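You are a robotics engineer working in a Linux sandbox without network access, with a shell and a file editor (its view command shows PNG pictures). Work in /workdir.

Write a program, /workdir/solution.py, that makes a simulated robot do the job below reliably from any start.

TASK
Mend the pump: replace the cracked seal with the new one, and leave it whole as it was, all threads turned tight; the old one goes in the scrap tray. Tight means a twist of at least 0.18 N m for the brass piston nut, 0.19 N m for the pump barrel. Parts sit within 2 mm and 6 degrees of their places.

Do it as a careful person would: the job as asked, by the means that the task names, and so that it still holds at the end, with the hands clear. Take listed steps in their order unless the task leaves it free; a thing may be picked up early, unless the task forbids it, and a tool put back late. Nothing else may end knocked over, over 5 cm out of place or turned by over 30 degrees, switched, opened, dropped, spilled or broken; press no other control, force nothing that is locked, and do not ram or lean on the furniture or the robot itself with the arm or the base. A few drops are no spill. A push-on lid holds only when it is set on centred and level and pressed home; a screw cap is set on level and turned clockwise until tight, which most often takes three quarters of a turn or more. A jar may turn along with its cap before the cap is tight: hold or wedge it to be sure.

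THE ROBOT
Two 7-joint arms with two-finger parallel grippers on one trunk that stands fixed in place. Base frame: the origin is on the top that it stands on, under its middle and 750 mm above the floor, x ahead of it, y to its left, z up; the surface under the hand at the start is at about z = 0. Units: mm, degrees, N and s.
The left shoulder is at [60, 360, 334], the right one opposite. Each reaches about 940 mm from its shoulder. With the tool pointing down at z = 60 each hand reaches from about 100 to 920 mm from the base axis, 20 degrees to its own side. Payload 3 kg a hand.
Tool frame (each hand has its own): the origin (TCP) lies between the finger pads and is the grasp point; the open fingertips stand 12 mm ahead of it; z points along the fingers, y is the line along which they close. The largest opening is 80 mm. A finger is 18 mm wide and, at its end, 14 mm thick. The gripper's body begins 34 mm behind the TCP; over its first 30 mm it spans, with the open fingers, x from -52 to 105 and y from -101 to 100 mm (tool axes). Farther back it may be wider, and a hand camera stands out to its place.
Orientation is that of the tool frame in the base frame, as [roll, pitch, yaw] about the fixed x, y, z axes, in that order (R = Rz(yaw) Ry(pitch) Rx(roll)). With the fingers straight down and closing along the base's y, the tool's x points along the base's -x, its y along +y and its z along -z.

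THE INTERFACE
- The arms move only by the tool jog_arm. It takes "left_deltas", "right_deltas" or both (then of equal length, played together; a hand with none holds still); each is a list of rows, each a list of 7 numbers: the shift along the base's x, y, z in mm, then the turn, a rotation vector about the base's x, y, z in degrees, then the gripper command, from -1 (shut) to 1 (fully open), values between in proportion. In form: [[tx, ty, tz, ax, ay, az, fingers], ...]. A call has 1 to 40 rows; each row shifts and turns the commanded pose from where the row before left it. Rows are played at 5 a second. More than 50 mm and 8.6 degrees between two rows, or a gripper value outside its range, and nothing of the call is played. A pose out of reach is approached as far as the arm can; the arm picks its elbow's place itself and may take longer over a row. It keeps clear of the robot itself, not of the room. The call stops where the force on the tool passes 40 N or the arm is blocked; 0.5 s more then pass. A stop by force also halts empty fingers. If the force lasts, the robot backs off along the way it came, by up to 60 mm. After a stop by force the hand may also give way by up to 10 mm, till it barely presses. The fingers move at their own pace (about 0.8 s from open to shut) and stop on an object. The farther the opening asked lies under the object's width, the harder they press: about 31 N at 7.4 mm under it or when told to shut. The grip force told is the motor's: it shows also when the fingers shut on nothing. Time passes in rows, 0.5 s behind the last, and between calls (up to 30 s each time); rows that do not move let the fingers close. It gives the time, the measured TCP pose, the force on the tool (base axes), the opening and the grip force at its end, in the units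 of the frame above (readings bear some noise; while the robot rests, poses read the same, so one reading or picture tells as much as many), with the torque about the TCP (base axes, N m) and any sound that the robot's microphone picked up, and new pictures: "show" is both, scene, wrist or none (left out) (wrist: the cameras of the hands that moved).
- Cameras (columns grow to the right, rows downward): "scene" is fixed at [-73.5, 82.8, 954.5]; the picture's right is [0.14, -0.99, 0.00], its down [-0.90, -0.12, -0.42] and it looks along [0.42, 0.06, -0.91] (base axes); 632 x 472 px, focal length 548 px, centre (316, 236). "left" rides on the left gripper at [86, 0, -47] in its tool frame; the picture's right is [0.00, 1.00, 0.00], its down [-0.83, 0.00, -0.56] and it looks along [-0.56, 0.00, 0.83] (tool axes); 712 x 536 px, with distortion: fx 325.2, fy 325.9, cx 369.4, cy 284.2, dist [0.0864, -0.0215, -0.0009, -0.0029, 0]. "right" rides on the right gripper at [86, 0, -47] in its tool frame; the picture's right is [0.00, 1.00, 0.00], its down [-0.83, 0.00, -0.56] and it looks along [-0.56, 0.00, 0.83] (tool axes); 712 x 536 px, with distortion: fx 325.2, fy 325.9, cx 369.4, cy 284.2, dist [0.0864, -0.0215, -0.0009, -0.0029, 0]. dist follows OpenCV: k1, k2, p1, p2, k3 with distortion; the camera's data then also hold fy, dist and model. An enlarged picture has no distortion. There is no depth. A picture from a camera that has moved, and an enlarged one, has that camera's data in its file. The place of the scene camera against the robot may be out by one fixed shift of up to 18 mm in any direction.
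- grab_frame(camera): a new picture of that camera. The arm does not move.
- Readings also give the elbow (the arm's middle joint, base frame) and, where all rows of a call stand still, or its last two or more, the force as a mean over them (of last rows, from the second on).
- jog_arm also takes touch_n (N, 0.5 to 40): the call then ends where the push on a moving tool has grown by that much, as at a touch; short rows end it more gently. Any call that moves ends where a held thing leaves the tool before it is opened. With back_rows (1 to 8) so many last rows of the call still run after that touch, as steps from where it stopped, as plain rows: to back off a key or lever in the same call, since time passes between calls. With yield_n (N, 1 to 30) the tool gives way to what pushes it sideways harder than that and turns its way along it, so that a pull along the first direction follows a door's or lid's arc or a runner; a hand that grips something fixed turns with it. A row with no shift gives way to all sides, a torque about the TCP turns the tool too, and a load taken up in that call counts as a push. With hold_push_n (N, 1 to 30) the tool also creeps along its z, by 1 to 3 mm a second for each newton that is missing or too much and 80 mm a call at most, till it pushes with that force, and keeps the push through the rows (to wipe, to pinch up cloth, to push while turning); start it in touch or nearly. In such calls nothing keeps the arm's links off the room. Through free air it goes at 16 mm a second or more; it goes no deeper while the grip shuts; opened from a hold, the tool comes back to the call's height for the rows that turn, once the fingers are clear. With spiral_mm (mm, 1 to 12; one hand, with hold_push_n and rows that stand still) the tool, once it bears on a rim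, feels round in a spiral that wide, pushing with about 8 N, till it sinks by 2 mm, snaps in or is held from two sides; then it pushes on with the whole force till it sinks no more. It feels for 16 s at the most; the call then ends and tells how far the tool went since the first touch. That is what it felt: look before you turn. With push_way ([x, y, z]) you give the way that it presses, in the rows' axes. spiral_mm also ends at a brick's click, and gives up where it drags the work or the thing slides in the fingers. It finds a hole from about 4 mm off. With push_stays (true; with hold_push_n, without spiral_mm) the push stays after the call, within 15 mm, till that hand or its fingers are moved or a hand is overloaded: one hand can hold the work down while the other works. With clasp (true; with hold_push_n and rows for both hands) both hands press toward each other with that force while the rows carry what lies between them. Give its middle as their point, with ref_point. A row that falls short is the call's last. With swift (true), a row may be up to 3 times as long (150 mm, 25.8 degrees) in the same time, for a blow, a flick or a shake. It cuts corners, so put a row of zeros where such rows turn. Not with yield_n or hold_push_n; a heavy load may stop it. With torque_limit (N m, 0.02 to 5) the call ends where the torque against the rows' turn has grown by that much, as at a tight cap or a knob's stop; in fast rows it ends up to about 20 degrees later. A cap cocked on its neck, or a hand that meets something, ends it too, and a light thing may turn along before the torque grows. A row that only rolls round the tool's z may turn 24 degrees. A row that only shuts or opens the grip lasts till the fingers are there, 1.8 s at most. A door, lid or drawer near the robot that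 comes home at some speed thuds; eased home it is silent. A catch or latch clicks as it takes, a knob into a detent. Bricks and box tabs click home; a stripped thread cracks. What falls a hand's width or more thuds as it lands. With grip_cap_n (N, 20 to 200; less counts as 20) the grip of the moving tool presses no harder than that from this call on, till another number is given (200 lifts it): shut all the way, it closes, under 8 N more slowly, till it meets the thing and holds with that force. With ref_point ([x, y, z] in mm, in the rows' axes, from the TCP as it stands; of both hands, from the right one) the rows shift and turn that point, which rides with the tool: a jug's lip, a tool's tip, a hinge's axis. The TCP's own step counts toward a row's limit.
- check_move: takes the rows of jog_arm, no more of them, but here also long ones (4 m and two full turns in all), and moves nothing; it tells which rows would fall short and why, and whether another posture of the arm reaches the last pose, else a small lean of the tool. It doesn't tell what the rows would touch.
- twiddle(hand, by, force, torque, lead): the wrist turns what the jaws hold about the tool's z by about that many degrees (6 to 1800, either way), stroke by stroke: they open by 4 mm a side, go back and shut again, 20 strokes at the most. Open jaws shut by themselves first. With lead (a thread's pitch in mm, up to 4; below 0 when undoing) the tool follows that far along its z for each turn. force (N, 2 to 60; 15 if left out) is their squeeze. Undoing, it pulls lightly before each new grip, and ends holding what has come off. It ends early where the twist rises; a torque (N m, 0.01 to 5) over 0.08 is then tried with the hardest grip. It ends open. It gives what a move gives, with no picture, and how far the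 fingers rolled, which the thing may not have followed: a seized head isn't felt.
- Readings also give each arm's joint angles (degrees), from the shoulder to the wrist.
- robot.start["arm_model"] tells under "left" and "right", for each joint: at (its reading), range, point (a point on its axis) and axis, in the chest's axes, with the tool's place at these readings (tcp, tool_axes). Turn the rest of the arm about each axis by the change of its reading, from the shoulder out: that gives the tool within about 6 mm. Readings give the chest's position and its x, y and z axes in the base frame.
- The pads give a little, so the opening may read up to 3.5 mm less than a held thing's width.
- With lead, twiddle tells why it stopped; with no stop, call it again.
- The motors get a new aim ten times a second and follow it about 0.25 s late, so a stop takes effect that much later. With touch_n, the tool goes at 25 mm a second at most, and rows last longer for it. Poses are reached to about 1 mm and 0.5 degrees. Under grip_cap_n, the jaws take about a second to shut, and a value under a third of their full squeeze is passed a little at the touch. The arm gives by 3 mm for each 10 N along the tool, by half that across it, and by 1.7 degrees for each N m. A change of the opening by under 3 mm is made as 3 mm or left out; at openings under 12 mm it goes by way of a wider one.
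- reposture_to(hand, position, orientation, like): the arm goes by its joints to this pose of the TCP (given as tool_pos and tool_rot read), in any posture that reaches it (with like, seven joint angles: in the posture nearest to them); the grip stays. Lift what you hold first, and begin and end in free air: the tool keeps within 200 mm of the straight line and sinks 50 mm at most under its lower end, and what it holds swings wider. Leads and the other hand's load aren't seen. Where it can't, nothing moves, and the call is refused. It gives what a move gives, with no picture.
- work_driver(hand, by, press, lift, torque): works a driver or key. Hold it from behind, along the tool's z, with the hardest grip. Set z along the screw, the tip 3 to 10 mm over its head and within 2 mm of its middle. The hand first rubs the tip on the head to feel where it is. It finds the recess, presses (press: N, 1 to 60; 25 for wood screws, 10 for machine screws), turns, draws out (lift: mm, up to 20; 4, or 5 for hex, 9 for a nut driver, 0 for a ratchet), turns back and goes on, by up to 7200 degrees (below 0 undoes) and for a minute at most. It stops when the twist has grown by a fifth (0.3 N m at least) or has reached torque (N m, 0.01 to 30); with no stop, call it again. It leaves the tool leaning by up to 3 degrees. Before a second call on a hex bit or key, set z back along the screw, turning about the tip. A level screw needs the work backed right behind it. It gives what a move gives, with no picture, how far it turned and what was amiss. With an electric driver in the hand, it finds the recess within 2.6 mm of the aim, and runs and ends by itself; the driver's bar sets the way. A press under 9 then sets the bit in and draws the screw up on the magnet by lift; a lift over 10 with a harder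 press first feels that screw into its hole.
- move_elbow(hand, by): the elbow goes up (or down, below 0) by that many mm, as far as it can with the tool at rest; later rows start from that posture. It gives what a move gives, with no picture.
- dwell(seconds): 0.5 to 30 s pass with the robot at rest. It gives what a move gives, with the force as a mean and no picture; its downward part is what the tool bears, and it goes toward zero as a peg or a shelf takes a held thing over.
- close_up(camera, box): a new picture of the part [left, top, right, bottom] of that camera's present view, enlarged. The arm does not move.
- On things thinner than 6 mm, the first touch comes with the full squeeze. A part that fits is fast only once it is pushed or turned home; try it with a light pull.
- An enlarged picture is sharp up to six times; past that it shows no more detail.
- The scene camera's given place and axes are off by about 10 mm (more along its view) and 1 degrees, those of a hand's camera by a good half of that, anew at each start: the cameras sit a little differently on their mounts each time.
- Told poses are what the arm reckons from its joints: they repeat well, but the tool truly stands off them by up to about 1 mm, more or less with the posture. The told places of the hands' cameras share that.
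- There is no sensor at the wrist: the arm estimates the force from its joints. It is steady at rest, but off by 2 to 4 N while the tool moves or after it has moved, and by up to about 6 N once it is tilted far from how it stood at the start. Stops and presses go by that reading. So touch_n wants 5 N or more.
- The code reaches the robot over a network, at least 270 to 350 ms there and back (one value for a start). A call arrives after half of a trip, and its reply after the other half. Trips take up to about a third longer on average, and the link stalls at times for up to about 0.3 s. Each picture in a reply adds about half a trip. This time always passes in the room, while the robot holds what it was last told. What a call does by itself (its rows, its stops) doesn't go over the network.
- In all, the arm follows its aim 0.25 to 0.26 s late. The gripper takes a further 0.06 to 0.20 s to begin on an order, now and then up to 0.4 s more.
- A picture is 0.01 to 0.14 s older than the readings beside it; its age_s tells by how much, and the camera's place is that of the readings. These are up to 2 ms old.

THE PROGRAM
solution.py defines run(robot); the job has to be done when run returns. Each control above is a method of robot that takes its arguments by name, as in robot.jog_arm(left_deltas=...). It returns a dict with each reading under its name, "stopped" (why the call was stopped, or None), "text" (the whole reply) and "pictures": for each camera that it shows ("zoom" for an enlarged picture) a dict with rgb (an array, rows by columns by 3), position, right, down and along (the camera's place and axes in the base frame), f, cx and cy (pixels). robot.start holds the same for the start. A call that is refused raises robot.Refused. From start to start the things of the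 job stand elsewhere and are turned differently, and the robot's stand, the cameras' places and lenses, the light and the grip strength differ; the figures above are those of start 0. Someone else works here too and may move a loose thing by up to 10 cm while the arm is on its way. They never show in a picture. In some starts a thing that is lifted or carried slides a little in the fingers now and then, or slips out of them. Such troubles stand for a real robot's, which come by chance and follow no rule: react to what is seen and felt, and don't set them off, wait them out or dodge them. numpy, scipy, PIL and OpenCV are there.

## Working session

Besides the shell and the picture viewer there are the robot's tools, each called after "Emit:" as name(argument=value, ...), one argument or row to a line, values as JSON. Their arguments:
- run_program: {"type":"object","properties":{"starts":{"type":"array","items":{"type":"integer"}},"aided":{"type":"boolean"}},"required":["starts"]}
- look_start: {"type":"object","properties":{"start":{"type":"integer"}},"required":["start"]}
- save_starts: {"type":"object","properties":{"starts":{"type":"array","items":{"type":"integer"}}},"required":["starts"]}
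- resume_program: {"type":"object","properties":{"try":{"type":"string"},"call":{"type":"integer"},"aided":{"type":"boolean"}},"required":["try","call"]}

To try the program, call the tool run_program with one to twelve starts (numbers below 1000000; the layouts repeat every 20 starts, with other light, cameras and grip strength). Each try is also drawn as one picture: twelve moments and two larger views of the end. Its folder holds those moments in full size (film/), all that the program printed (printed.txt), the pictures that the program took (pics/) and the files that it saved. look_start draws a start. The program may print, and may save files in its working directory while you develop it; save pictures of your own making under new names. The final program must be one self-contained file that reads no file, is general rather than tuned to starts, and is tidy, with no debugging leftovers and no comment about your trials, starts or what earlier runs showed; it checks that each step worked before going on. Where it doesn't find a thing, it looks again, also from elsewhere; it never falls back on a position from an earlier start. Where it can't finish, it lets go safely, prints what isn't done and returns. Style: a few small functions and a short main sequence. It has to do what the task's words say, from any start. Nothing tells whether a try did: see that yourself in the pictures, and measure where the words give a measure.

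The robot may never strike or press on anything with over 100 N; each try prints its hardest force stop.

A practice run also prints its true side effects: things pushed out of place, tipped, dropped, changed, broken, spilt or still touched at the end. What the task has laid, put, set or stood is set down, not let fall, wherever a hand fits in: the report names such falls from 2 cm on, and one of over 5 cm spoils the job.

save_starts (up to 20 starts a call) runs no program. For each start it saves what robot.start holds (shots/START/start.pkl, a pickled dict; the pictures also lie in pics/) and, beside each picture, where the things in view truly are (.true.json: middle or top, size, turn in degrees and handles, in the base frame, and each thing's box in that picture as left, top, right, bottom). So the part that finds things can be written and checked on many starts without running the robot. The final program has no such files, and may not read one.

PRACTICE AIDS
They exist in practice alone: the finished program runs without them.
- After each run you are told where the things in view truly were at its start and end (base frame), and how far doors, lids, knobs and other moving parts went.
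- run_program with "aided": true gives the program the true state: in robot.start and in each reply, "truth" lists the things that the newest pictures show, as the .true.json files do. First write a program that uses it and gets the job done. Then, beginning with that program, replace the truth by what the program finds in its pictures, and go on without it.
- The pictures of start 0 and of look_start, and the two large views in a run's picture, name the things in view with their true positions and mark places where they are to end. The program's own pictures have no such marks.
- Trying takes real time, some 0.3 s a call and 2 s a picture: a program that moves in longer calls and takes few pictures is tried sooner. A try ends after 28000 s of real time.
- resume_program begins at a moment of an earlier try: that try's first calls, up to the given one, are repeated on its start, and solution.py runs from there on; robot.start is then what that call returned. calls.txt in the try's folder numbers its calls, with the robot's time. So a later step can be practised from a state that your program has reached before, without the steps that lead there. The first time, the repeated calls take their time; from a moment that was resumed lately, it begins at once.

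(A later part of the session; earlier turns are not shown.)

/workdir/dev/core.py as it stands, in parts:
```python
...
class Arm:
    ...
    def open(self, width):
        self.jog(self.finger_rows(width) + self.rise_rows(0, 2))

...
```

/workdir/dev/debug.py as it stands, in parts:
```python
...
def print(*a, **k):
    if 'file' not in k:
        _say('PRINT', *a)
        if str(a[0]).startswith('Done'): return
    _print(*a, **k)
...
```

```bash
cd /workdir && cat dev/debug.py && cat dev/build.py && cat tmp/fk.py && cat dev/lg.sh dev/brief.sh && cat tmp/hook_drop.py tmp/hook_barrel.py
```

```text
# ================================================================ development wrapper
import re, pickle as _pk, time as _time, functools as _ft, traceback as _tb
np.set_printoptions(suppress=True, precision=1, linewidth=200)
_NAMES = {'cracked seal': 'cracked seal', 'new seal': 'new seal', 'nut': 'brass piston nut', 'barrel': 'pump barrel'}
_S = dict(calls=0, clock=0, last=None, checks=0, looks=[], depth=0)
_log = open('log.txt', 'w')
def _say(*a):
    why = _S.pop('why', None)
    if why: _say('   checks failed:', {w: why.count(w) for w in set(why)})
    print('%6.1f #%d' % (_S['clock'], _S['calls']), ' ' * _S['depth'], *a, file=_log, flush=True)
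class _Robot:
    def __init__(s, r): s._r, s.start, s.Refused = r, r.start, r.Refused
    def __getattr__(s, name):
        f = getattr(s._r, name)
        def g(**kw):
            r = f(**kw); _S['calls'] += 1; _S['clock'] = r.get('clock', _S['clock']); _S['last'] = r
            if name == 'check_move':
                _S['checks'] += 1
                if 'every row' not in r['text']: _S.setdefault('why', []).append(re.sub(r'[0-9.,]+', '', (re.findall(r'\(row \d+: ([^;)]*)', r['text']) or [r['text'][:80]])[0]))
            else:
                extra = ' | '.join(l for l in r['text'].split('\n') if not l.startswith(('clock', 'left_', 'right_', 'chest', 'left joints', 'right joints')))
                extra = ' | '.join(e for e in extra.split(' | ') if 'as was asked' not in e and not (e.startswith('hardest press') and _S.get('hard') == e) and (not e.startswith('hardest press') or not _S.update(hard=e)) and not e.startswith(('head pan', 'stops so far', 'right joints allow', 'left joints allow')))
                if name == 'reposture_to': _say('   reposture', np.round(r[kw['hand'] + '_joint angles']).astype(int), r[kw['hand'] + '_tool_pos'], extra[:200])
                if name == 'jog_arm' and extra: _say('   >>', extra[:260])
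                if name == 'jog_arm' and (r['stopped'] or VERBOSE):
                    sd = 'left' if 'left_deltas' in kw else 'right'
                    _say('   ::', str(r['stopped'])[:60], *(np.array(r[sd + k]) for k in ('_tool_pos', '_contact_force')), np.round(r[sd + '_torque'], 2).tolist(), np.round(r[sd + '_joint angles']).astype(int))
            return r
        return g
def _short(v):
    if isinstance(v, Part): return v.name
    if isinstance(v, Hold): return 'Hold(%s %s %.1f%s)' % (v.part.name, v.foot, v.tilt, '' if v.upright else ' F')
    if isinstance(v, Pose): return 'Pose(%s %.0f %.0f)' % (v.place, v.yaw, v.tilt)
    if isinstance(v, Sighting): return 'Seen(%s axis %s q%.2f)' % (v.foot, np.round(v.lean.apply(UP), 2).tolist(), v.quality)
    if isinstance(v, Arm): return v.side
    if isinstance(v, list) and v and isinstance(v[0], Pose): return 'way%d to ' % len(v) + _short(v[-1])
    if isinstance(v, (list, np.ndarray)) and len(v) > 6: return '..'
    if isinstance(v, (list, tuple)): return '(' + ' '.join(_short(x) for x in v) + ')'
    if isinstance(v, (float, np.floating)): return '%.2f' % v
    if isinstance(v, View): return 'view'
    return str(v)
def _wrap(cls, name, before=True):
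    if not hasattr(cls, name): return
    f = getattr(cls, name)
    @_ft.wraps(f)
    def g(self, *a, **k):
        if before: _say(name, _short(a))
        _S['depth'] += 1
        try: r = f(self, *a, **k)
        finally: _S['depth'] -= 1
        arm = self.arm if cls is Fitter else self
        if name == 'way_to' and len(a) > 2 and a[2] is not None and len(a[2]) == 1 and a[0].upright: return r
        if r is not None or not before:
            _say(name, '' if before else _short(a), '->', _short(r), '| at', _short(arm.pose), 'w', arm.reading('width'), arm.reading('finger_force'), 'q', arm.reading('joint angles').round().astype(int), 'F', arm.reading('contact_force'))
        return r
    setattr(cls, name, g)
for _n in 'calibrate locate locate_tray pick lift lower let_go set_down take take_anyhow make_room coax take_leaning lay_handy take_fallen take_standing hand_over recover take_stand unscrew screw_on free_spot feel_axis stand_up turn_over'.split(): _wrap(Fitter, _n)
for _n in 'way_to stroke tighten look_for_tray check_hold bear_down'.split(): _wrap(Fitter, _n, False)
_fit = fit
def fit(view, part, guesses, reach, may_lean=False, blur=0.8):
    seen = _fit(view, part, guesses, reach, may_lean, blur); guess = guesses[0]
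    t = [t for t in (_S['last'] or {}).get('truth', []) if t['name'] == _NAMES[part.name]]
    err = '' if not t else 'err %s tilt %s yaw %s' % (seen.foot + seen.lean.apply(part.height / 2 * UP) - t[0]['centre'], t[0]['tilt'], t[0]['yaw'])
    _say('  fit' + '*' * (blur > 1), part.name, 'guess', guess.foot, _short(seen), err)
    if not _S['looks'] or _S['looks'][-1]['call'] != _S['calls']:
        _S['looks'].append(dict(call=_S['calls'], part=part.name, lens={k: v for k, v in view.picture.items() if k != 'rgb'}, jpg=cv2.imencode('.jpg', view.picture['rgb'], [1, 97])[1], origin=view.origin, axes=view.axes, guess=tuple(guess), reach=reach, seen=tuple(seen), truth=t))
    return seen
_PARTS = {p.name: p for p in (OLD, NEW, NUT, BARREL)}
def _dump(f):
    b = f.bench
    return dict(bare=b.bare, pump=b.pump, tray=b.tray, parts={p.name: tuple(s) for p, s in b.parts.items()}, arm=f.arm and f.arm.side, main=f.main and f.main.side,
                arms=[dict(fix=a.fix, wood=a.wood, pump=getattr(a, 'pump', None), fingers=a.fingers, wide=a.wide and (a.wide[0].picture, *a.wide[1:])) for a in f.arms])
def _load(f, d):
    b = f.bench; b.bare, b.pump, b.tray = d['bare'], d['pump'], d['tray']
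    if b.bare.shape[0] == 240: b.bare = np.pad(b.bare, ((0, 50), (20, 20)))
    b.parts = {_PARTS[n]: Sighting(*s) for n, s in d['parts'].items()}
    for a, x in zip(f.arms, d['arms']):
        a.__dict__.update(x); a.wide = (View(x['wide'][0], a.fix), *x['wide'][1:])
        if a.side == d['arm']: f.arm = a
        if a.side == d['main']: f.main = a
_attempt = Fitter.attempt
def _attempt2(self, step, *parts):
    n = _S['step'] = _S.get('step', -1) + 1
    if RESUME and n < RESUME[1]: return
    if RESUME and n == RESUME[1]: _load(self, _pk.load(open('/workdir/runs/%s/state%d.pkl' % (RESUME[0], RESUME[-1]), 'rb')))
    _say('==== STEP', n, step.__name__, _short(parts))
    _pk.dump(_dump(self), open('state%d.pkl' % n, 'wb'))
    if HOOK: HOOK(self, n)
    if RESUME and STOP_AFTER and RESUME[1] < n < 7: return
    r = _attempt(self, step, *parts)
    if n == 0: _say('fix', [(a.fix, a.pump) for a in self.arms], 'main', self.main.side)
    return r
Fitter.attempt = _attempt2
_print = print
def print(*a, **k):
    if 'file' not in k:
        _say('PRINT', *a)
        if str(a[0]).startswith('Done'): return
    _print(*a, **k)
_run = run
def run(robot):
    global RESUME
    if isinstance(RESUME, dict): RESUME = RESUME[min(RESUME, key=lambda c: abs(c - robot.start['clock']))]
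    try: _run(_Robot(robot))
    except Exception: _print(_tb.format_exc()[-400:]); _say(_tb.format_exc())
    _print('clock %.0f, calls %d, checks %d, step %d' % (_S['clock'], _S['calls'], _S['checks'], _S['step']))
    _pk.dump(_S['looks'], open('looks.pkl', 'wb'))
RESUME = HOOK = STOP_AFTER = VERBOSE = None
_park = Arm.park
def _park2(self):
    _park(self); _say('parked', self.side, self.pose.place, self.reading('joint angles').round().astype(int), self.reading('elbow'))
Arm.park = _park2
import sys
s = open('/workdir/dev/core.py').read()
if sys.argv[1:] != ['final']:
    s += open('/workdir/dev/debug.py').read() + '\n'.join(open(a).read() if a.endswith('.py') else a for a in sys.argv[1:]) + '\n'
open('/workdir/solution.py', 'w').write(s)
import pickle, numpy as np
from scipy.spatial.transform import Rotation as R
np.set_printoptions(suppress=True, precision=0)
s=pickle.load(open('shots/0/start.pkl','rb')); m=s['arm_model']['right']
print(np.array(m['range']))
def fk(q):
    p=np.array(m['tcp'],float); A=np.array(m['tool_axes'],float)
    for i in reversed(range(7)):
        r=R.from_rotvec(np.radians(q[i]-m['at'][i])*np.array(m['axis'][i])); o=np.array(m['point'][i])
        p=o+r.apply(p-o); A=r.apply(A)
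    return p+s['chest position'],A
if __name__=='__main__':
  UPq=[35,-52,0,152,0,80,-55]; OUT=[35,-70,-42,145,-40,97,-78]
  print(fk(UPq)[0], fk(OUT)[0])
  for a,b in (([93,-72,-37,150,-35,96,-15],UPq),([67,-58,-23,152,-20,84,-34],UPq),([-8,-62,30,151,26,88,-84],UPq),([-16,-46,-11,148,-8,77,-112],OUT),([-74,-62,39,146,34,90,-150],OUT),([120,-85,-45,148,-45,108,0],UPq),(OUT,UPq)):
    P=np.array([fk(np.array(a)+t*(np.array(b)-a))[0] for t in np.linspace(0,1,11)])
    print(P[0],P[5],P[-1], 'max x',P[:,0].max().round(),'min z',P[:,2].min().round())
#!/bin/bash
# lg.sh run from to : condensed log
sed -n "${2:-1},${3:-9999}p" runs/$1/log.txt | sed -E 's/ +/ /g; s/ axis \[-?0\.0, -?0\.0, 1\.0\]//; s/Pose//g; s/ -> None//' | cut -c1-${W:-200}
#!/bin/bash
W=220 dev/lg.sh $1 | grep -v "fit .* guess .* q0.[0-5]" | grep -v "way_to\|stroke\|locate\|free_spot\|  lower\|bear_down\|force on the tool changed\|#0 PRINT" | sed -E 's/\| at.*( w [0-9.]+).*/\1/; s/guess \[[^]]*\]//' | sed -n "${2:-1},${3:-80}p"
DROPS = {1: 1, 2: 1, 3: 1, 4: 2, 5: 1, 6: 2}
_carry = Fitter.carry
def _carry_drop(self, foot, yaws=None):
    """practice only: let go of the part somewhere along the carry, to rehearse picking it up again"""
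    rng = _S.setdefault('rng', np.random.default_rng(int(abs(self.arms[0].fix[0]) * 1e5)))
    n = _S['step']
    if DROPS.get(n, 0) > 0 and self.hold.upright and (way := self.way_to(self.hold, foot, yaws)):
        DROPS[n] -= 1
        arm = self.arm
        rows = np.array(arm.rows(way[:-1], 16))
        far = np.flatnonzero(np.hypot(rows[:, 0], rows[:, 1]) > 1)
        k = int(rng.choice(far)) - 1 if len(far) else 0
        arm.fingers = min((self.hold.part.width + 22) / 40 - 1, 1)
        rows[max(k, 0):, 6] = arm.fingers
        with suppress(Mishap): arm.jog(rows[:k + 4])
        _say('DROP', self.hold.part.name, 'at', arm.pose.place)
        raise Mishap('dropped ' + self.hold.part.name)
    return _carry(self, foot, yaws)
Fitter.carry = _carry_drop
Fitter.screw_on = lambda *a: None
TRIES = 4
DROPS = {}
def _cycle(f, out):
    if not f.hold: f.locate(BARREL)
    t = [t for t in _S['last'].get('truth', []) if t['name'] == 'pump barrel']
    if t and _S.pop('dropped', None): _print('landed', t[0]['centre'], t[0]['tilt'], t[0]['yaw'])
    f.take(BARREL, at_height(f.bench.pump, 30))
    f.carry(at_height(f.arm.pump, 35))
    DROPS[2] = 1; _S['dropped'] = 1
    with suppress(Mishap): f.carry(f.free_spot(f.hold, [f.main]))
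    f.recover()
def HOOK(f, n):
    if n == 2:
        for k in range(6):
            _attempt(f, _cycle, f, k)
        f.locate(BARREL); _print('landed', _short(f.bench.parts[BARREL]))
        raise Stuck('enough')
Fitter.feel_axis = lambda f: f.use(f.main)
```

```bash
cd /workdir && ls runs | tail -30; grep -n "reposture\|leant\|parked" runs/038_start152/log.txt | cut -c1-330; python3 - <<'E'
import pickle,numpy as np
np.set_printoptions(suppress=True,precision=2)
s=pickle.load(open('shots/0/start.pkl','rb')); m=s['arm_model']['right']
for k,v in m.items(): print(k, np.array(v))
E
```

```text
030_start112
030_start113
030_start114
030_start115
030_start116
030_start117
030_start119
031_start102
032_start102
033_start22
034_start102
035_start120
035_start121
035_start122
035_start123
035_start124
035_start127
035_start128
035_start130
035_start132
035_start134
035_start136
035_start138
036_start141
036_start152
037_start143
037_start145
037_start150
037_start153
038_start152
4: 219.4 #2      reposture [-47  20  91 118  14 103 -75] [313.1, -52.7, 356.4] the right wrist leant on something, up to 102 N | stopped (right hand): the arm was blocked; the commanded pose is now the measured one
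13: 238.2 #10        reposture [-60  50 108 121 -20 107 -33] [365.4, -145.9, 367.2] the right wrist leant on something, up to 290 N | hardest press of base, trunk or arm so far: 155 N | stopped (right hand): the arm was blocked; the commanded pose is now the measured one
15: 241.4 #11        >> the right wrist leant on something, up to 56 N | hardest press of base, trunk or arm so far: 155 N | stopped in row 5 (right hand): the arm was blocked; the commanded pose is now the measured one
17: 245.8 #12        reposture [ 35 -53   0 153   0  80 -55] [289.6, -199.7, 399.6] hardest press of base, trunk or arm so far: 155 N
20: 250.6 #14        reposture [ 33 -68 -42 145 -38  95 -80] [329.9, -520.0, 399.9] hardest press of base, trunk or arm so far: 155 N
21: 250.6 #14     parked right [ 329.9 -520.   399.9] [ 33 -68 -42 145 -38  95 -80] [-136.  -554.   509.1]
23: 255.2 #16        reposture [ 35 -52   0 152   0  80 -55] [289.9, 200.2, 400.0] hardest press of base, trunk or arm so far: 155 N
43: 262.6 #18         reposture [ 33 -68 -42 145 -38  95 -80] [330.5, 520.1, 400.2] hardest press of base, trunk or arm so far: 155 N
44: 262.6 #18      parked left [330.5 520.1 400.2] [ 33 -68 -42 145 -38  95 -80] [-135.9  554.   507.9]
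46: 267.2 #20         reposture [ 35 -52   0 152   0  80 -55] [290.0, -200.3, 400.1] hardest press of base, trunk or arm so far: 155 N
73: 276.4 #22         reposture [ 33 -68 -42 145 -39  95 -80] [330.0, -519.9, 400.3] hardest press of base, trunk or arm so far: 155 N
74: 276.4 #22      parked right [ 330.  -519.9  400.3] [ 33 -68 -42 145 -39  95 -80] [-137.  -554.1  507.8]
76: 280.9 #24         reposture [ 35 -52   0 152   0  80 -55] [289.8, 200.5, 399.9] hardest press of base, trunk or arm so far: 155 N
120: 325.0 #42        reposture [ 33 -68 -42 145 -39  95 -79] [330.5, 520.4, 400.1] hardest press of base, trunk or arm so far: 155 N
121: 325.0 #42     parked left [330.5 520.4 400.1] [ 33 -68 -42 145 -39  95 -79] [-136.   554.1  508.9]
123: 329.7 #44        reposture [ 35 -52   0 152   0  80 -55] [289.6, -199.4, 399.7] hardest press of base, trunk or arm so far: 155 N
143: 337.2 #46         reposture [ 33 -68 -42 145 -39  95 -80] [330.4, -519.5, 400.2] hardest press of base, trunk or arm so far: 155 N
144: 337.2 #46      parked right [ 330.4 -519.5  400.2] [ 33 -68 -42 145 -39  95 -80] [-137.  -552.9  509. ]
146: 341.8 #48         reposture [ 35 -52   0 152   0  80 -55] [289.9, 199.6, 400.2] hardest press of base, trunk or arm so far: 155 N
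173: 349.9 #50         reposture [ 33 -68 -42 145 -38  95 -79] [330.0, 519.7, 400.0] hardest press of base, trunk or arm so far: 155 N
174: 349.9 #50      parked left [330.  519.7 400. ] [ 33 -68 -42 145 -38  95 -79] [-135.9  553.1  509.2]
176: 354.5 #52         reposture [ 35 -52   0 152   0  80 -55] [290.1, -199.4, 399.7] hardest press of base, trunk or arm so far: 155 N
202: 378.9 #60      reposture [ 35 -52   0 152   0  80 -55] [290.4, -199.8, 400.3] hardest press of base, trunk or arm so far: 155 N
216: 395.3 #68        reposture [ 33 -68 -42 145 -39  95 -80] [329.6, -520.1, 399.9] hardest press of base, trunk or arm so far: 155 N
217: 395.3 #68     parked right [ 329.6 -520.1  399.9] [ 33 -68 -42 145 -39  95 -80] [-137.1 -554.3  508.2]
219: 399.8 #70        reposture [ 35 -52   0 152   0  80 -55] [290.1, 200.1, 399.7] hardest press of base, trunk or arm so far: 155 N
239: 407.1 #72         reposture [ 33 -68 -42 145 -38  95 -80] [329.9, 519.8, 399.6] hardest press of base, trunk or arm so far: 155 N
240: 407.1 #72      parked left [329.9 519.8 399.6] [ 33 -68 -42 145 -38  95 -80] [-137.   554.1  508.1]
242: 411.8 #74         reposture [ 35 -52   0 152   0  80 -55] [289.1, -200.1, 400.2] hardest press of base, trunk or arm so far: 155 N
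269: 421.3 #76         reposture [ 33 -68 -42 145 -38  95 -80] [329.5, -519.8, 400.3] hardest press of base, trunk or arm so far: 155 N
270: 421.3 #76      parked right [ 329.5 -519.8  400.3] [ 33 -68 -42 145 -38  95 -80] [-137.1 -554.1  507.9]
272: 425.9 #78         reposture [ 35 -52   0 152   0  80 -55] [289.8, 199.7, 400.4] hardest press of base, trunk or arm so far: 155 N
305: 467.4 #91      reposture [ 35 -52   0 152   0  80 -55] [289.8, 200.4, 400.3] hardest press of base, trunk or arm so far: 155 N
330: 512.1 #106        reposture [ 33 -68 -42 145 -38  95 -80] [330.5, 520.1, 399.8] hardest press of base, trunk or arm so far: 155 N
331: 512.1 #106     parked left [330.5 520.1 399.8] [ 33 -68 -42 145 -38  95 -80] [-136.1  554.3  510. ]
333: 517.4 #108        reposture [ 35 -52   0 152   0  80 -55] [290.3, -200.2, 399.6] hardest press of base, trunk or arm so far: 155 N
372: 560.4 #128         reposture [ 35 -52   0 152   0  80 -55] [290.5, -199.9, 399.9] hardest press of base, trunk or arm so far: 155 N
404: 618.0 #152        reposture [ 33 -68 -42 145 -38  95 -80] [330.3, -519.8, 400.2] hardest press of base, trunk or arm so far: 155 N
405: 618.0 #152     parked right [ 330.3 -519.8  400.2] [ 33 -68 -42 145 -38  95 -80] [-137.  -554.1  509. ]
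407: 626.2 #154        reposture [ 35 -53   0 153   0  80 -55] [289.5, 200.0, 399.8] hardest press of base, trunk or arm so far: 155 N
447: 674.4 #211     reposture [ 33 -68 -42 145 -38  95 -80] [329.8, 520.0, 399.7] hardest press of base, trunk or arm so far: 155 N
448: 674.4 #211  parked left [329.8 520.  399.7] [ 33 -68 -42 145 -38  95 -80] [-136.9  554.   509. ]
at [ 30.77  -6.87   4.76 118.4    0.62  68.48  35.25]
range [[-164.  164.]
 [ -99.   99.]
 [-164.  164.]
 [   6.  174.]
 [-164.  164.]
 [ -33.  179.]
 [-209.  119.]]
point [[  60.  -360.     0. ]
 [  60.  -360.     0. ]
 [  27.5 -379.3  313.8]
 [  94.2 -331.7  323.6]
 [ 410.  -107.2  259.3]
 [ 410.  -107.2  259.3]
 [ 481.8  -56.5  152.2]]
axis [[ 0.    0.    1.  ]
 [-0.51  0.86  0.  ]
 [-0.1  -0.06  0.99]
 [-0.58  0.81 -0.01]
 [ 0.76  0.54 -0.37]
 [-0.58  0.82  0.  ]
 [-0.   -0.   -1.  ]]
slides [False False False False False False False]
tcp [481.7 -56.5  52.2]
tool_axes [[-1. -0.  0.]
 [-0.  1. -0.]
 [-0. -0. -1.]]
```

```bash
cd /workdir && W=260 dev/lg.sh 038_start152 | grep -v "fit\|way_to" | head -120
```

```text
 0.0 #0 PRINT Done: find the pump, the tray and the new seal
 0.0 #0 ==== STEP 1 take_off (barrel)
 0.0 #0 locate (barrel)
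 219.4 #2 reposture [-47 20 91 118 14 103 -75] [313.1, -52.7, 356.4] the right wrist leant on something, up to 102 N | stopped (right hand): the arm was blocked; the commanded pose is now the measured one
 226.7 #8 take (barrel [154.8 110.5 30. ])
 226.7 #8 stand_up (barrel)
 226.7 #8 take_fallen (barrel (42) ((0 (0)) (-20 (0))))
 238.2 #10 reposture [-60 50 108 121 -20 107 -33] [365.4, -145.9, 367.2] the right wrist leant on something, up to 290 N | hardest press of base, trunk or arm so far: 155 N | stopped (right hand): the arm was blocked; the commanded pose is now the measured one
 241.4 #11 >> the right wrist leant on something, up to 56 N | hardest press of base, trunk or arm so far: 155 N | stopped in row 5 (right hand): the arm was blocked; the commanded pose is now the measured one
 241.4 #11 :: stopped in row 5 (right hand): the arm was blocked; the comm [ 350.8 -146.9 388. ] [ 3.4 0.3 -0.4] [0.2, 0.43, -0.01] [-62 51 112 122 -17 108 -31]
 245.8 #12 reposture [ 35 -53 0 153 0 80 -55] [289.6, -199.7, 399.6] hardest press of base, trunk or arm so far: 155 N
 249.1 #13 >> hardest press of base, trunk or arm so far: 155 N
 250.6 #14 reposture [ 33 -68 -42 145 -38 95 -80] [329.9, -520.0, 399.9] hardest press of base, trunk or arm so far: 155 N
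 250.6 #14 parked right [ 329.9 -520. 399.9] [ 33 -68 -42 145 -38 95 -80] [-136. -554. 509.1]
 253.7 #15 >> hardest press of base, trunk or arm so far: 155 N
 255.2 #16 reposture [ 35 -52 0 152 0 80 -55] [289.9, 200.2, 400.0] hardest press of base, trunk or arm so far: 155 N
 255.2 #16 stand_up -> False | at ([289.9 200.2 400. ] -90 0) w 80.0 0.1 q [ 35 -52 0 152 0 80 -55] F [2. 0.8 0. ]
 255.2 #16 lay_handy (barrel)
 255.2 #16 take_anyhow (barrel)
 255.2 #16 take_fallen (barrel [54. 32.4 75.6] ((0 ..) (25 ..) (45 ..) (-20 ..)))
 261.1 #17 >> hardest press of base, trunk or arm so far: 155 N
 262.6 #18 reposture [ 33 -68 -42 145 -38 95 -80] [330.5, 520.1, 400.2] hardest press of base, trunk or arm so far: 155 N
 262.6 #18 parked left [330.5 520.1 400.2] [ 33 -68 -42 145 -38 95 -80] [-135.9 554. 507.9]
 265.7 #19 >> hardest press of base, trunk or arm so far: 155 N
 267.2 #20 reposture [ 35 -52 0 152 0 80 -55] [290.0, -200.3, 400.1] hardest press of base, trunk or arm so far: 155 N
 267.2 #20 take_fallen (barrel [54. 32.4 75.6] ((0 range(0, 360, 15)) (25 range(0, 360, 15)) (45 range(0, 360, 15)) (-20 range(0, 360, 15))))
 274.9 #21 >> hardest press of base, trunk or arm so far: 155 N
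 276.4 #22 reposture [ 33 -68 -42 145 -39 95 -80] [330.0, -519.9, 400.3] hardest press of base, trunk or arm so far: 155 N
 276.4 #22 parked right [ 330. -519.9 400.3] [ 33 -68 -42 145 -39 95 -80] [-137. -554.1 507.8]
 279.4 #23 >> hardest press of base, trunk or arm so far: 155 N
 280.9 #24 reposture [ 35 -52 0 152 0 80 -55] [289.8, 200.5, 399.9] hardest press of base, trunk or arm so far: 155 N
 280.9 #24 take_anyhow -> False | at ([289.8 200.5 399.9] -90 0) w 80.0 0.1 q [ 35 -52 0 152 0 80 -55] F [1.3 0. 1. ]
 280.9 #24 lay_handy -> False | at ([289.8 200.5 399.9] -90 0) w 80.0 0.1 q [ 35 -52 0 152 0 80 -55] F [1.3 0. 1. ]
 280.9 #24 make_room (barrel)
 280.9 #24 coax (barrel)
 286.4 #26 >> hardest press of base, trunk or arm so far: 155 N
 291.6 #27 >> hardest press of base, trunk or arm so far: 155 N
 294.4 #28 >> hardest press of base, trunk or arm so far: 155 N
 294.4 #28 :: stopped in row 9 (left hand): the force on the tool changed [293.3 96.3 63.2] [ 1.6 0.2 -0.3] [0.0, 0.2, -0.04] [ 24 8 20 163 -18 10 23]
 295.6 #29 >> hardest press of base, trunk or arm so far: 155 N
 295.6 #29 :: stopped in row 2 (left hand): the force on the tool changed [293.7 96.4 63.2] [ 2.1 0.7 -0.2] [-0.08, 0.18, -0.06] [ 24 8 20 163 -18 10 23]
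 296.9 #30 >> hardest press of base, trunk or arm so far: 155 N
 296.9 #30 :: stopped in row 2 (left hand): the force on the tool changed [293.4 96.6 63.3] [1.4 0.6 0.2] [-0.06, 0.21, -0.04] [ 24 8 20 163 -18 10 23]
 302.1 #31 >> hardest press of base, trunk or arm so far: 155 N
 305.4 #32 >> hardest press of base, trunk or arm so far: 155 N
 305.4 #32 PRINT Once more: there was no room to take the barrel
 305.4 #32 recover ()
 306.6 #33 >> hardest press of base, trunk or arm so far: 155 N
 308.7 #34 >> hardest press of base, trunk or arm so far: 155 N
 312.4 #35 >> hardest press of base, trunk or arm so far: 155 N
 312.4 #35 locate (barrel)
 314.8 #37 >> hardest press of base, trunk or arm so far: 155 N
 314.8 #40 take (barrel [154.8 110.5 30. ])
 314.8 #40 stand_up (barrel)
 314.8 #40 take_fallen (barrel (42) ((0 (0)) (-20 (0))))
 323.4 #41 >> hardest press of base, trunk or arm so far: 155 N
 325.0 #42 reposture [ 33 -68 -42 145 -39 95 -79] [330.5, 520.4, 400.1] hardest press of base, trunk or arm so far: 155 N
 325.0 #42 parked left [330.5 520.4 400.1] [ 33 -68 -42 145 -39 95 -79] [-136. 554.1 508.9]
 328.2 #43 >> hardest press of base, trunk or arm so far: 155 N
 329.7 #44 reposture [ 35 -52 0 152 0 80 -55] [289.6, -199.4, 399.7] hardest press of base, trunk or arm so far: 155 N
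 329.7 #44 stand_up -> False | at ([ 289.6 -199.4 399.7] 90 0) w 64.8 0.0 q [ 35 -52 0 152 0 80 -55] F [ 0.2 -1.1 -1.2]
 329.7 #44 lay_handy (barrel)
 329.7 #44 take_anyhow (barrel)
 329.7 #44 take_fallen (barrel [54. 32.4 75.6] ((0 ..) (25 ..) (45 ..) (-20 ..)))
 335.6 #45 >> hardest press of base, trunk or arm so far: 155 N
 337.2 #46 reposture [ 33 -68 -42 145 -39 95 -80] [330.4, -519.5, 400.2] hardest press of base, trunk or arm so far: 155 N
 337.2 #46 parked right [ 330.4 -519.5 400.2] [ 33 -68 -42 145 -39 95 -80] [-137. -552.9 509. ]
 340.3 #47 >> hardest press of base, trunk or arm so far: 155 N
 341.8 #48 reposture [ 35 -52 0 152 0 80 -55] [289.9, 199.6, 400.2] hardest press of base, trunk or arm so far: 155 N
 341.8 #48 take_fallen (barrel [54. 32.4 75.6] ((0 range(0, 360, 15)) (25 range(0, 360, 15)) (45 range(0, 360, 15)) (-20 range(0, 360, 15))))
 348.5 #49 >> hardest press of base, trunk or arm so far: 155 N
 349.9 #50 reposture [ 33 -68 -42 145 -38 95 -79] [330.0, 519.7, 400.0] hardest press of base, trunk or arm so far: 155 N
 349.9 #50 parked left [330. 519.7 400. ] [ 33 -68 -42 145 -38 95 -79] [-135.9 553.1 509.2]
 353.0 #51 >> hardest press of base, trunk or arm so far: 155 N
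 354.5 #52 reposture [ 35 -52 0 152 0 80 -55] [290.1, -199.4, 399.7] hardest press of base, trunk or arm so far: 155 N
 354.5 #52 take_anyhow -> False | at ([ 290.1 -199.4 399.7] 90 0) w 64.8 0.2 q [ 35 -52 0 152 0 80 -55] F [ 0.9 -2. 0.8]
 354.5 #52 lay_handy -> False | at ([ 290.1 -199.4 399.7] 90 0) w 64.8 0.2 q [ 35 -52 0 152 0 80 -55] F [ 0.9 -2. 0.8]
 354.5 #52 make_room (barrel)
 354.5 #52 coax (barrel)
 360.2 #54 >> hardest press of base, trunk or arm so far: 155 N
 366.7 #55 >> hardest press of base, trunk or arm so far: 155 N | stopped in row 29 (right hand): the force on the tool passed its limit at 51 N (the readings are from after the stop); the commanded pose is now the measured one
 366.7 #55 :: stopped in row 29 (right hand): the force on the tool passed [374. 74.6 132.9] [ 0.3 -0.5 2.7] [0.06, 0.33, 0.06] [-55 -40 119 146 9 -10 52]
 366.7 #55 PRINT Once more: stopped in row 29 (right hand): the force on the tool passed its limit at 51 N (the readings are from after the stop); the commanded pose is now the measured one
 366.7 #55 recover ()
 368.0 #56 >> hardest press of base, trunk or arm so far: 155 N
 370.1 #57 >> hardest press of base, trunk or arm so far: 155 N
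 372.1 #58 >> hardest press of base, trunk or arm so far: 155 N
 376.6 #59 >> hardest press of base, trunk or arm so far: 155 N
 378.9 #60 reposture [ 35 -52 0 152 0 80 -55] [290.4, -199.8, 400.3] hardest press of base, trunk or arm so far: 155 N
 378.9 #60 locate (barrel)
 382.6 #62 >> hardest press of base, trunk or arm so far: 155 N
 382.6 #66 take (barrel [154.8 110.5 30. ])
 382.6 #66 stand_up (barrel)
 382.6 #66 take_fallen (barrel (42) ((0 (0)) (-20 (0))))
 392.9 #67 >> hardest press of base, trunk or arm so far: 155 N
 395.3 #68 reposture [ 33 -68 -42 145 -39 95 -80] [329.6, -520.1, 399.9] hardest press of base, trunk or arm so far: 155 N
 395.3 #68 parked right [ 329.6 -520.1 399.9] [ 33 -68 -42 145 -39 95 -80] [-137.1 -554.3 508.2]
 398.4 #69 >> hardest press of base, trunk or arm so far: 155 N
 399.8 #70 reposture [ 35 -52 0 152 0 80 -55] [290.1, 200.1, 399.7] hardest press of base, trunk or arm so far: 155 N
 399.8 #70 stand_up -> False | at ([290.1 200.1 399.7] -90 0) w 61.6 0.1 q [ 35 -52 0 152 0 80 -55] F [ 2.3 0.6 -0.8]
 399.8 #70 lay_handy (barrel)
 399.8 #70 take_anyhow (barrel)
 399.8 #70 take_fallen (barrel [54. 32.4 75.6] ((0 ..) (25 ..) (45 ..) (-20 ..)))
 405.6 #71 >> hardest press of base, trunk or arm so far: 155 N
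 407.1 #72 reposture [ 33 -68 -42 145 -38 95 -80] [329.9, 519.8, 399.6] hardest press of base, trunk or arm so far: 155 N
 407.1 #72 parked left [329.9 519.8 399.6] [ 33 -68 -42 145 -38 95 -80] [-137. 554.1 508.1]
 410.3 #73 >> hardest press of base, trunk or arm so far: 155 N
 411.8 #74 reposture [ 35 -52 0 152 0 80 -55] [289.1, -200.1, 400.2] hardest press of base, trunk or arm so far: 155 N
 411.8 #74 take_fallen (barrel [54. 32.4 75.6] ((0 range(0, 360, 15)) (25 range(0, 360, 15)) (45 range(0, 360, 15)) (-20 range(0, 360, 15))))
 419.8 #75 >> hardest press of base, trunk or arm so far: 155 N
 421.3 #76 reposture [ 33 -68 -42 145 -38 95 -80] [329.5, -519.8, 400.3] hardest press of base, trunk or arm so far: 155 N
 421.3 #76 parked right [ 329.5 -519.8 400.3] [ 33 -68 -42 145 -38 95 -80] [-137.1 -554.1 507.9]
 424.4 #77 >> hardest press of base, trunk or arm so far: 155 N
 425.9 #78 reposture [ 35 -52 0 152 0 80 -55] [289.8, 199.7, 400.4] hardest press of base, trunk or arm so far: 155 N
 425.9 #78 take_anyhow -> False | at ([289.8 199.7 400.4] -90 0) w 61.6 0.1 q [ 35 -52 0 152 0 80 -55] F [ 1.8 1.3 -0.2]
 425.9 #78 lay_handy -> False | at ([289.8 199.7 400.4] -90 0) w 61.6 0.1 q [ 35 -52 0 152 0 80 -55] F [ 1.8 1.3 -0.2]
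 425.9 #78 make_room (barrel)
 425.9 #78 coax (barrel)
 431.1 #80 >> hardest press of base, trunk or arm so far: 155 N
 436.4 #81 >> hardest press of base, trunk or arm so far: 155 N
```

```bash
cd /workdir && cat > tmp/fk2.py <<'E'
import pickle, numpy as np
from scipy.spatial.transform import Rotation as R
np.set_printoptions(suppress=True, precision=0, linewidth=200)
s=pickle.load(open('shots/0/start.pkl','rb')); m=s['arm_model']['right']
def chain(q):
    P=np.vstack([m['point'],m['tcp']]).astype(float); A=np.array(m['tool_axes'],float)
    for i in reversed(range(7)):
        r=R.from_rotvec(np.radians(q[i]-m['at'][i])*np.array(m['axis'][i])); o=np.array(m['point'][i])
        P[i+1:]=o+r.apply(P[i+1:]-o); A=r.apply(A)
    return P+s['chest position'],A
if __name__=='__main__':
  for q in ([-47,20,91,118,14,103,-75],[-60,50,108,121,-20,107,-33],[-62,51,112,122,-17,108,-31],[35,-52,0,152,0,80,-55],[-21,9,100,139,-13,43,-171],[17,22,58,140,-36,33,-156]):
    P,A=chain(q); print(q,'elbow',P[3],'wrist',P[4],P[6],'tcp',P[7],'z',A[2].round(2).tolist())
E
python3 tmp/fk2.py; grep -n "reposture\|jog" runs/038_start152/calls.txt | sed -n 1,3p | cut -c1-300; sed -n 118,135p runs/038_start152/calls.txt | cut -c1-300; ls runs/038_start152
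```

```text
[-47, 20, 91, 118, 14, 103, -75] elbow [ 193. -382.  631.] wrist [440. -93. 533.] [388. -40. 416.] tcp [309. -51. 355.] z [-0.79, -0.1, -0.61]
[-60, 50, 108, 121, -20, 107, -33] elbow [ 241. -516.  557.] wrist [ 461. -191.  563.] [ 425. -132.  443.] tcp [ 368. -150.  363.] z [-0.57, -0.17, -0.81]
[-62, 51, 112, 122, -17, 108, -31] elbow [ 234. -524.  557.] wrist [ 447. -195.  580.] [ 406. -132.  464.] tcp [ 348. -147.  384.] z [-0.58, -0.16, -0.8]
[35, -52, 0, 152, 0, 80, -55] elbow [-102. -474.  594.] wrist [ 219. -249.  608.] [ 291. -198.  501.] tcp [ 291. -198.  401.] z [0.0, 0.0, -1.0]
[-21, 9, 100, 139, -13, 43, -171] elbow [ 122. -297.  648.] wrist [148.  25. 424.] [150. 113. 318.] tcp [151. 114. 218.] z [0.0, 0.01, -1.0]
[17, 22, 58, 140, -36, 33, -156] elbow [ 192. -247.  611.] wrist [174.  23. 326.] [153. 108. 219.] tcp [153. 109. 119.] z [0.0, 0.0, -1.0]
1:1 4.3 s jog_arm
2:2 6.6 s reposture_to
3:3 11.6 s jog_arm
118 207.8 s check_move
119 210.0 s jog_arm
120 216.3 s jog_arm
121 219.4 s reposture_to
122 220.0 s check_move
123 226.7 s jog_arm
124 227.0 s close_up
125 227.8 s close_up
126 228.6 s grab_frame
127 229.3 s close_up
128 235.7 s jog_arm
129 238.2 s reposture_to
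130 241.4 s jog_arm
131 245.8 s reposture_to
132 249.1 s jog_arm
133 250.6 s reposture_to
134 253.7 s jog_arm
135 255.2 s reposture_to
calls.txt
film
film.png
log.txt
looks.pkl
pics
printed.txt
solution.py
state1.pkl
state2.pkl
state3.pkl
state4.pkl
state5.pkl
state6.pkl
state7.pkl
```

```bash
cd /workdir && W=230 dev/lg.sh 036_start152 | grep -v "fit\|way_to" | grep " q \[\|reposture" | sed -E 's/ F \[.*//' | head -70
```

```text
 6.6 #2 reposture [ 33 -68 -42 145 -39 95 -80] [330.1, 520.2, 400.3] 
 12.8 #4 reposture [ 33 -68 -42 145 -38 95 -80] [330.4, -519.7, 401.1] 
 17.4 #6 reposture [ 35 -52 0 152 0 80 -55] [289.9, 200.2, 399.8] 
 45.1 #18 reposture [ 35 -53 0 153 0 80 -55] [289.8, 200.0, 399.6] 
 50.4 #21 reposture [ 33 -68 -42 145 -39 95 -80] [330.0, 519.7, 400.2] 
 55.1 #23 reposture [ 36 -52 -1 152 -1 80 -55] [290.7, -200.1, 400.7] 
 79.1 #32 reposture [ 35 -52 0 152 0 80 -55] [290.4, -200.3, 400.3] 
 79.1 #34 look_for_tray () -> True | at ([ 290.4 -200.3 400.3] 90 0) w 80.0 0.0 q [ 35 -52 0 152 0 80 -55]
 102.9 #62 take_stand -> (7.61 259.61) | at ([154.4 110.3 117.1] 95 0) w 65.0 0.0 q [ 47 13 30 141 -14 28 -6]
 106.6 #63 stroke (barrel 7.61 7.61) | at ([154.2 110.3 117.3] 8 0) w 50.6 36.6 q [ 60 12 17 142 -8 27 76]
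 110.4 #64 stroke (barrel 91.61 91.61) | at ([154.7 110.6 117.2] 92 0) w 51.0 35.9 q [ 47 13 30 141 -14 28 -3]
 114.0 #65 stroke (barrel 175.61 175.61) | at ([154.6 110.3 117. ] 176 -0) w 50.9 35.9 q [ 32 16 44 140 -23 30 -81]
 117.4 #66 stroke (barrel 259.61 259.61) | at ([154.8 110.6 117.3] 259 -0) w 50.1 36.2 q [ 18 22 57 139 -35 33 -156]
 135.0 #73 reposture [ 35 -53 0 152 0 80 -55] [289.8, -199.9, 399.7] 
 154.4 #99 take_stand -> (7.62 259.62) | at ([155. 110.2 117. ] 95 0) w 65.1 0.1 q [ 47 13 30 141 -14 28 -6]
 159.9 #100 stroke (barrel 7.62 259.62) | at ([154.8 110.1 118.1] 260 -0) w 50.6 36.4 q [ 17 22 58 140 -36 33 -156]
 169.1 #103 stroke (barrel 7.62 259.62) | at ([154.8 110.2 117.9] 260 0) w 50.9 35.8 q [ 17 22 58 140 -36 33 -156]
 178.3 #106 stroke (barrel 7.62 259.62) | at ([154.8 110.1 117.6] 260 -0) w 51.0 35.7 q [ 18 22 57 140 -35 33 -156]
 187.6 #109 stroke (barrel 7.62 259.62) | at ([154.8 110.3 117.5] 260 -0) w 50.7 35.9 q [ 19 22 56 140 -34 32 -157]
 197.1 #112 stroke (barrel 7.62 259.62) | at ([154.9 110.1 117.1] 259 0) w 50.1 36.6 q [ 19 22 56 140 -34 32 -156]
 205.8 #117 free_spot -> [ 339. -132. 0.] | at ([155.2 110.4 214.2] 259 0) w 49.8 35.2 q [ -21 9 100 139 -13 43 -171]
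 226.8 #124 reposture [ 35 -52 0 152 0 80 -55] [289.9, -200.0, 399.8] 
 239.1 #131 reposture [ 33 -68 -42 145 -38 95 -79] [329.7, -520.0, 399.8] 
 243.7 #133 reposture [ 35 -52 0 152 0 80 -55] [289.6, 199.9, 400.4] 
 243.7 #133 stand_up -> False | at ([289.6 199.9 400.4] -90 0) w 80.0 0.0 q [ 35 -52 0 152 0 80 -55]
 250.4 #135 reposture [ 33 -68 -42 145 -38 95 -80] [330.2, 519.7, 399.9] 
 254.9 #137 reposture [ 35 -52 0 152 0 80 -55] [290.1, -200.0, 400.0] 
 263.3 #139 reposture [ 33 -68 -42 145 -38 95 -79] [330.0, -520.1, 400.2] 
 267.9 #141 reposture [ 35 -52 0 152 0 80 -55] [289.8, 200.6, 400.2] 
 283.6 #149 reposture [ 33 -68 -42 145 -39 95 -79] [330.3, 519.8, 399.9] 
 288.2 #151 reposture [ 35 -52 0 152 0 80 -55] [289.8, -200.3, 399.8] 
 288.2 #151 stand_up -> False | at ([ 289.8 -200.3 399.8] 90 0) w 79.8 0.0 q [ 35 -52 0 152 0 80 -55]
 295.0 #153 reposture [ 33 -68 -42 145 -38 95 -80] [330.4, -519.8, 399.8] 
 299.5 #155 reposture [ 36 -52 -1 152 0 80 -55] [289.8, 199.9, 400.1] 
 307.8 #157 reposture [ 33 -68 -42 145 -39 95 -80] [329.9, 519.6, 400.1] 
 312.5 #159 reposture [ 35 -53 0 152 0 80 -55] [289.8, -200.1, 400.0] 
 329.0 #167 reposture [ 33 -68 -42 145 -38 95 -80] [329.5, -520.0, 400.0] 
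 333.6 #169 reposture [ 35 -52 0 152 0 80 -55] [290.3, 200.0, 400.0] 
 333.6 #169 stand_up -> False | at ([290.3 200. 400. ] -90 0) w 80.0 0.0 q [ 35 -52 0 152 0 80 -55]
 340.4 #171 reposture [ 33 -68 -42 145 -38 95 -80] [330.1, 519.9, 400.1] 
 345.0 #173 reposture [ 35 -52 0 152 0 80 -55] [290.2, -200.1, 399.6] 
 353.4 #175 reposture [ 33 -68 -42 145 -38 95 -80] [330.2, -519.7, 399.9] 
 358.0 #177 reposture [ 35 -52 0 152 0 80 -55] [290.4, 200.0, 399.4] 
 374.2 #185 reposture [ 33 -68 -42 145 -38 95 -80] [330.0, 520.0, 400.3] 
 378.7 #187 reposture [ 35 -52 0 152 0 80 -55] [290.1, -199.9, 400.0] 
 378.7 #187 stand_up -> False | at ([ 290.1 -199.9 400. ] 90 0) w 79.8 0.1 q [ 35 -52 0 152 0 80 -55]
 385.6 #189 reposture [ 33 -68 -42 145 -39 95 -79] [329.8, -519.9, 399.9] 
 390.2 #191 reposture [ 35 -52 0 152 0 80 -55] [289.6, 200.1, 400.3] 
 398.1 #193 reposture [ 33 -68 -42 145 -38 95 -80] [330.2, 520.4, 399.7] 
 402.6 #195 reposture [ 35 -52 0 152 0 80 -55] [289.5, -200.1, 399.4] 
 419.1 #203 reposture [ 33 -68 -42 145 -38 95 -80] [330.4, -519.6, 399.5] 
 423.6 #205 reposture [ 35 -52 0 152 0 80 -55] [289.7, 199.4, 400.3] 
 423.6 #205 stand_up -> False | at ([289.7 199.4 400.3] -90 0) w 80.0 0.1 q [ 35 -52 0 152 0 80 -55]
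 429.8 #207 reposture [ 33 -68 -42 145 -38 95 -79] [330.4, 519.9, 399.8] 
 434.3 #209 reposture [ 36 -52 0 152 0 80 -54] [289.5, -199.7, 399.8] 
 441.8 #211 reposture [ 33 -68 -42 145 -39 95 -79] [329.9, -520.1, 399.9] 
 446.4 #213 reposture [ 35 -52 0 152 0 80 -55] [289.9, 199.9, 400.0] 
 462.0 #221 reposture [ 33 -68 -42 145 -38 95 -80] [329.8, 520.1, 399.5] 
 466.5 #223 reposture [ 35 -52 0 152 0 80 -55] [289.8, -199.9, 399.9] 
 466.5 #223 stand_up -> False | at ([ 289.8 -199.9 399.9] 90 0) w 79.8 0.1 q [ 35 -52 0 152 0 80 -55]
 473.1 #225 reposture [ 33 -68 -42 145 -38 95 -80] [330.3, -520.0, 400.0] 
 477.7 #227 reposture [ 35 -52 0 152 0 80 -55] [290.0, 200.4, 400.3] 
 486.1 #229 reposture [ 33 -68 -42 145 -38 95 -80] [330.5, 519.8, 399.9] 
 490.6 #231 reposture [ 35 -52 0 152 0 80 -55] [290.0, -199.7, 400.1] 
 507.2 #239 reposture [ 33 -68 -42 145 -38 95 -79] [330.0, -519.9, 399.9] 
 511.8 #241 reposture [ 35 -52 0 152 0 80 -55] [289.4, 200.2, 399.6] 
 511.8 #241 stand_up -> False | at ([289.4 200.2 399.6] -90 0) w 80.0 0.2 q [ 35 -52 0 152 0 80 -55]
 518.5 #243 reposture [ 33 -68 -42 145 -39 95 -79] [330.3, 519.5, 399.7] 
 523.1 #245 reposture [ 35 -52 0 152 0 80 -55] [289.9, -200.0, 399.9] 
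 531.1 #247 reposture [ 33 -68 -42 145 -39 95 -79] [329.7, -519.5, 399.6] 
```

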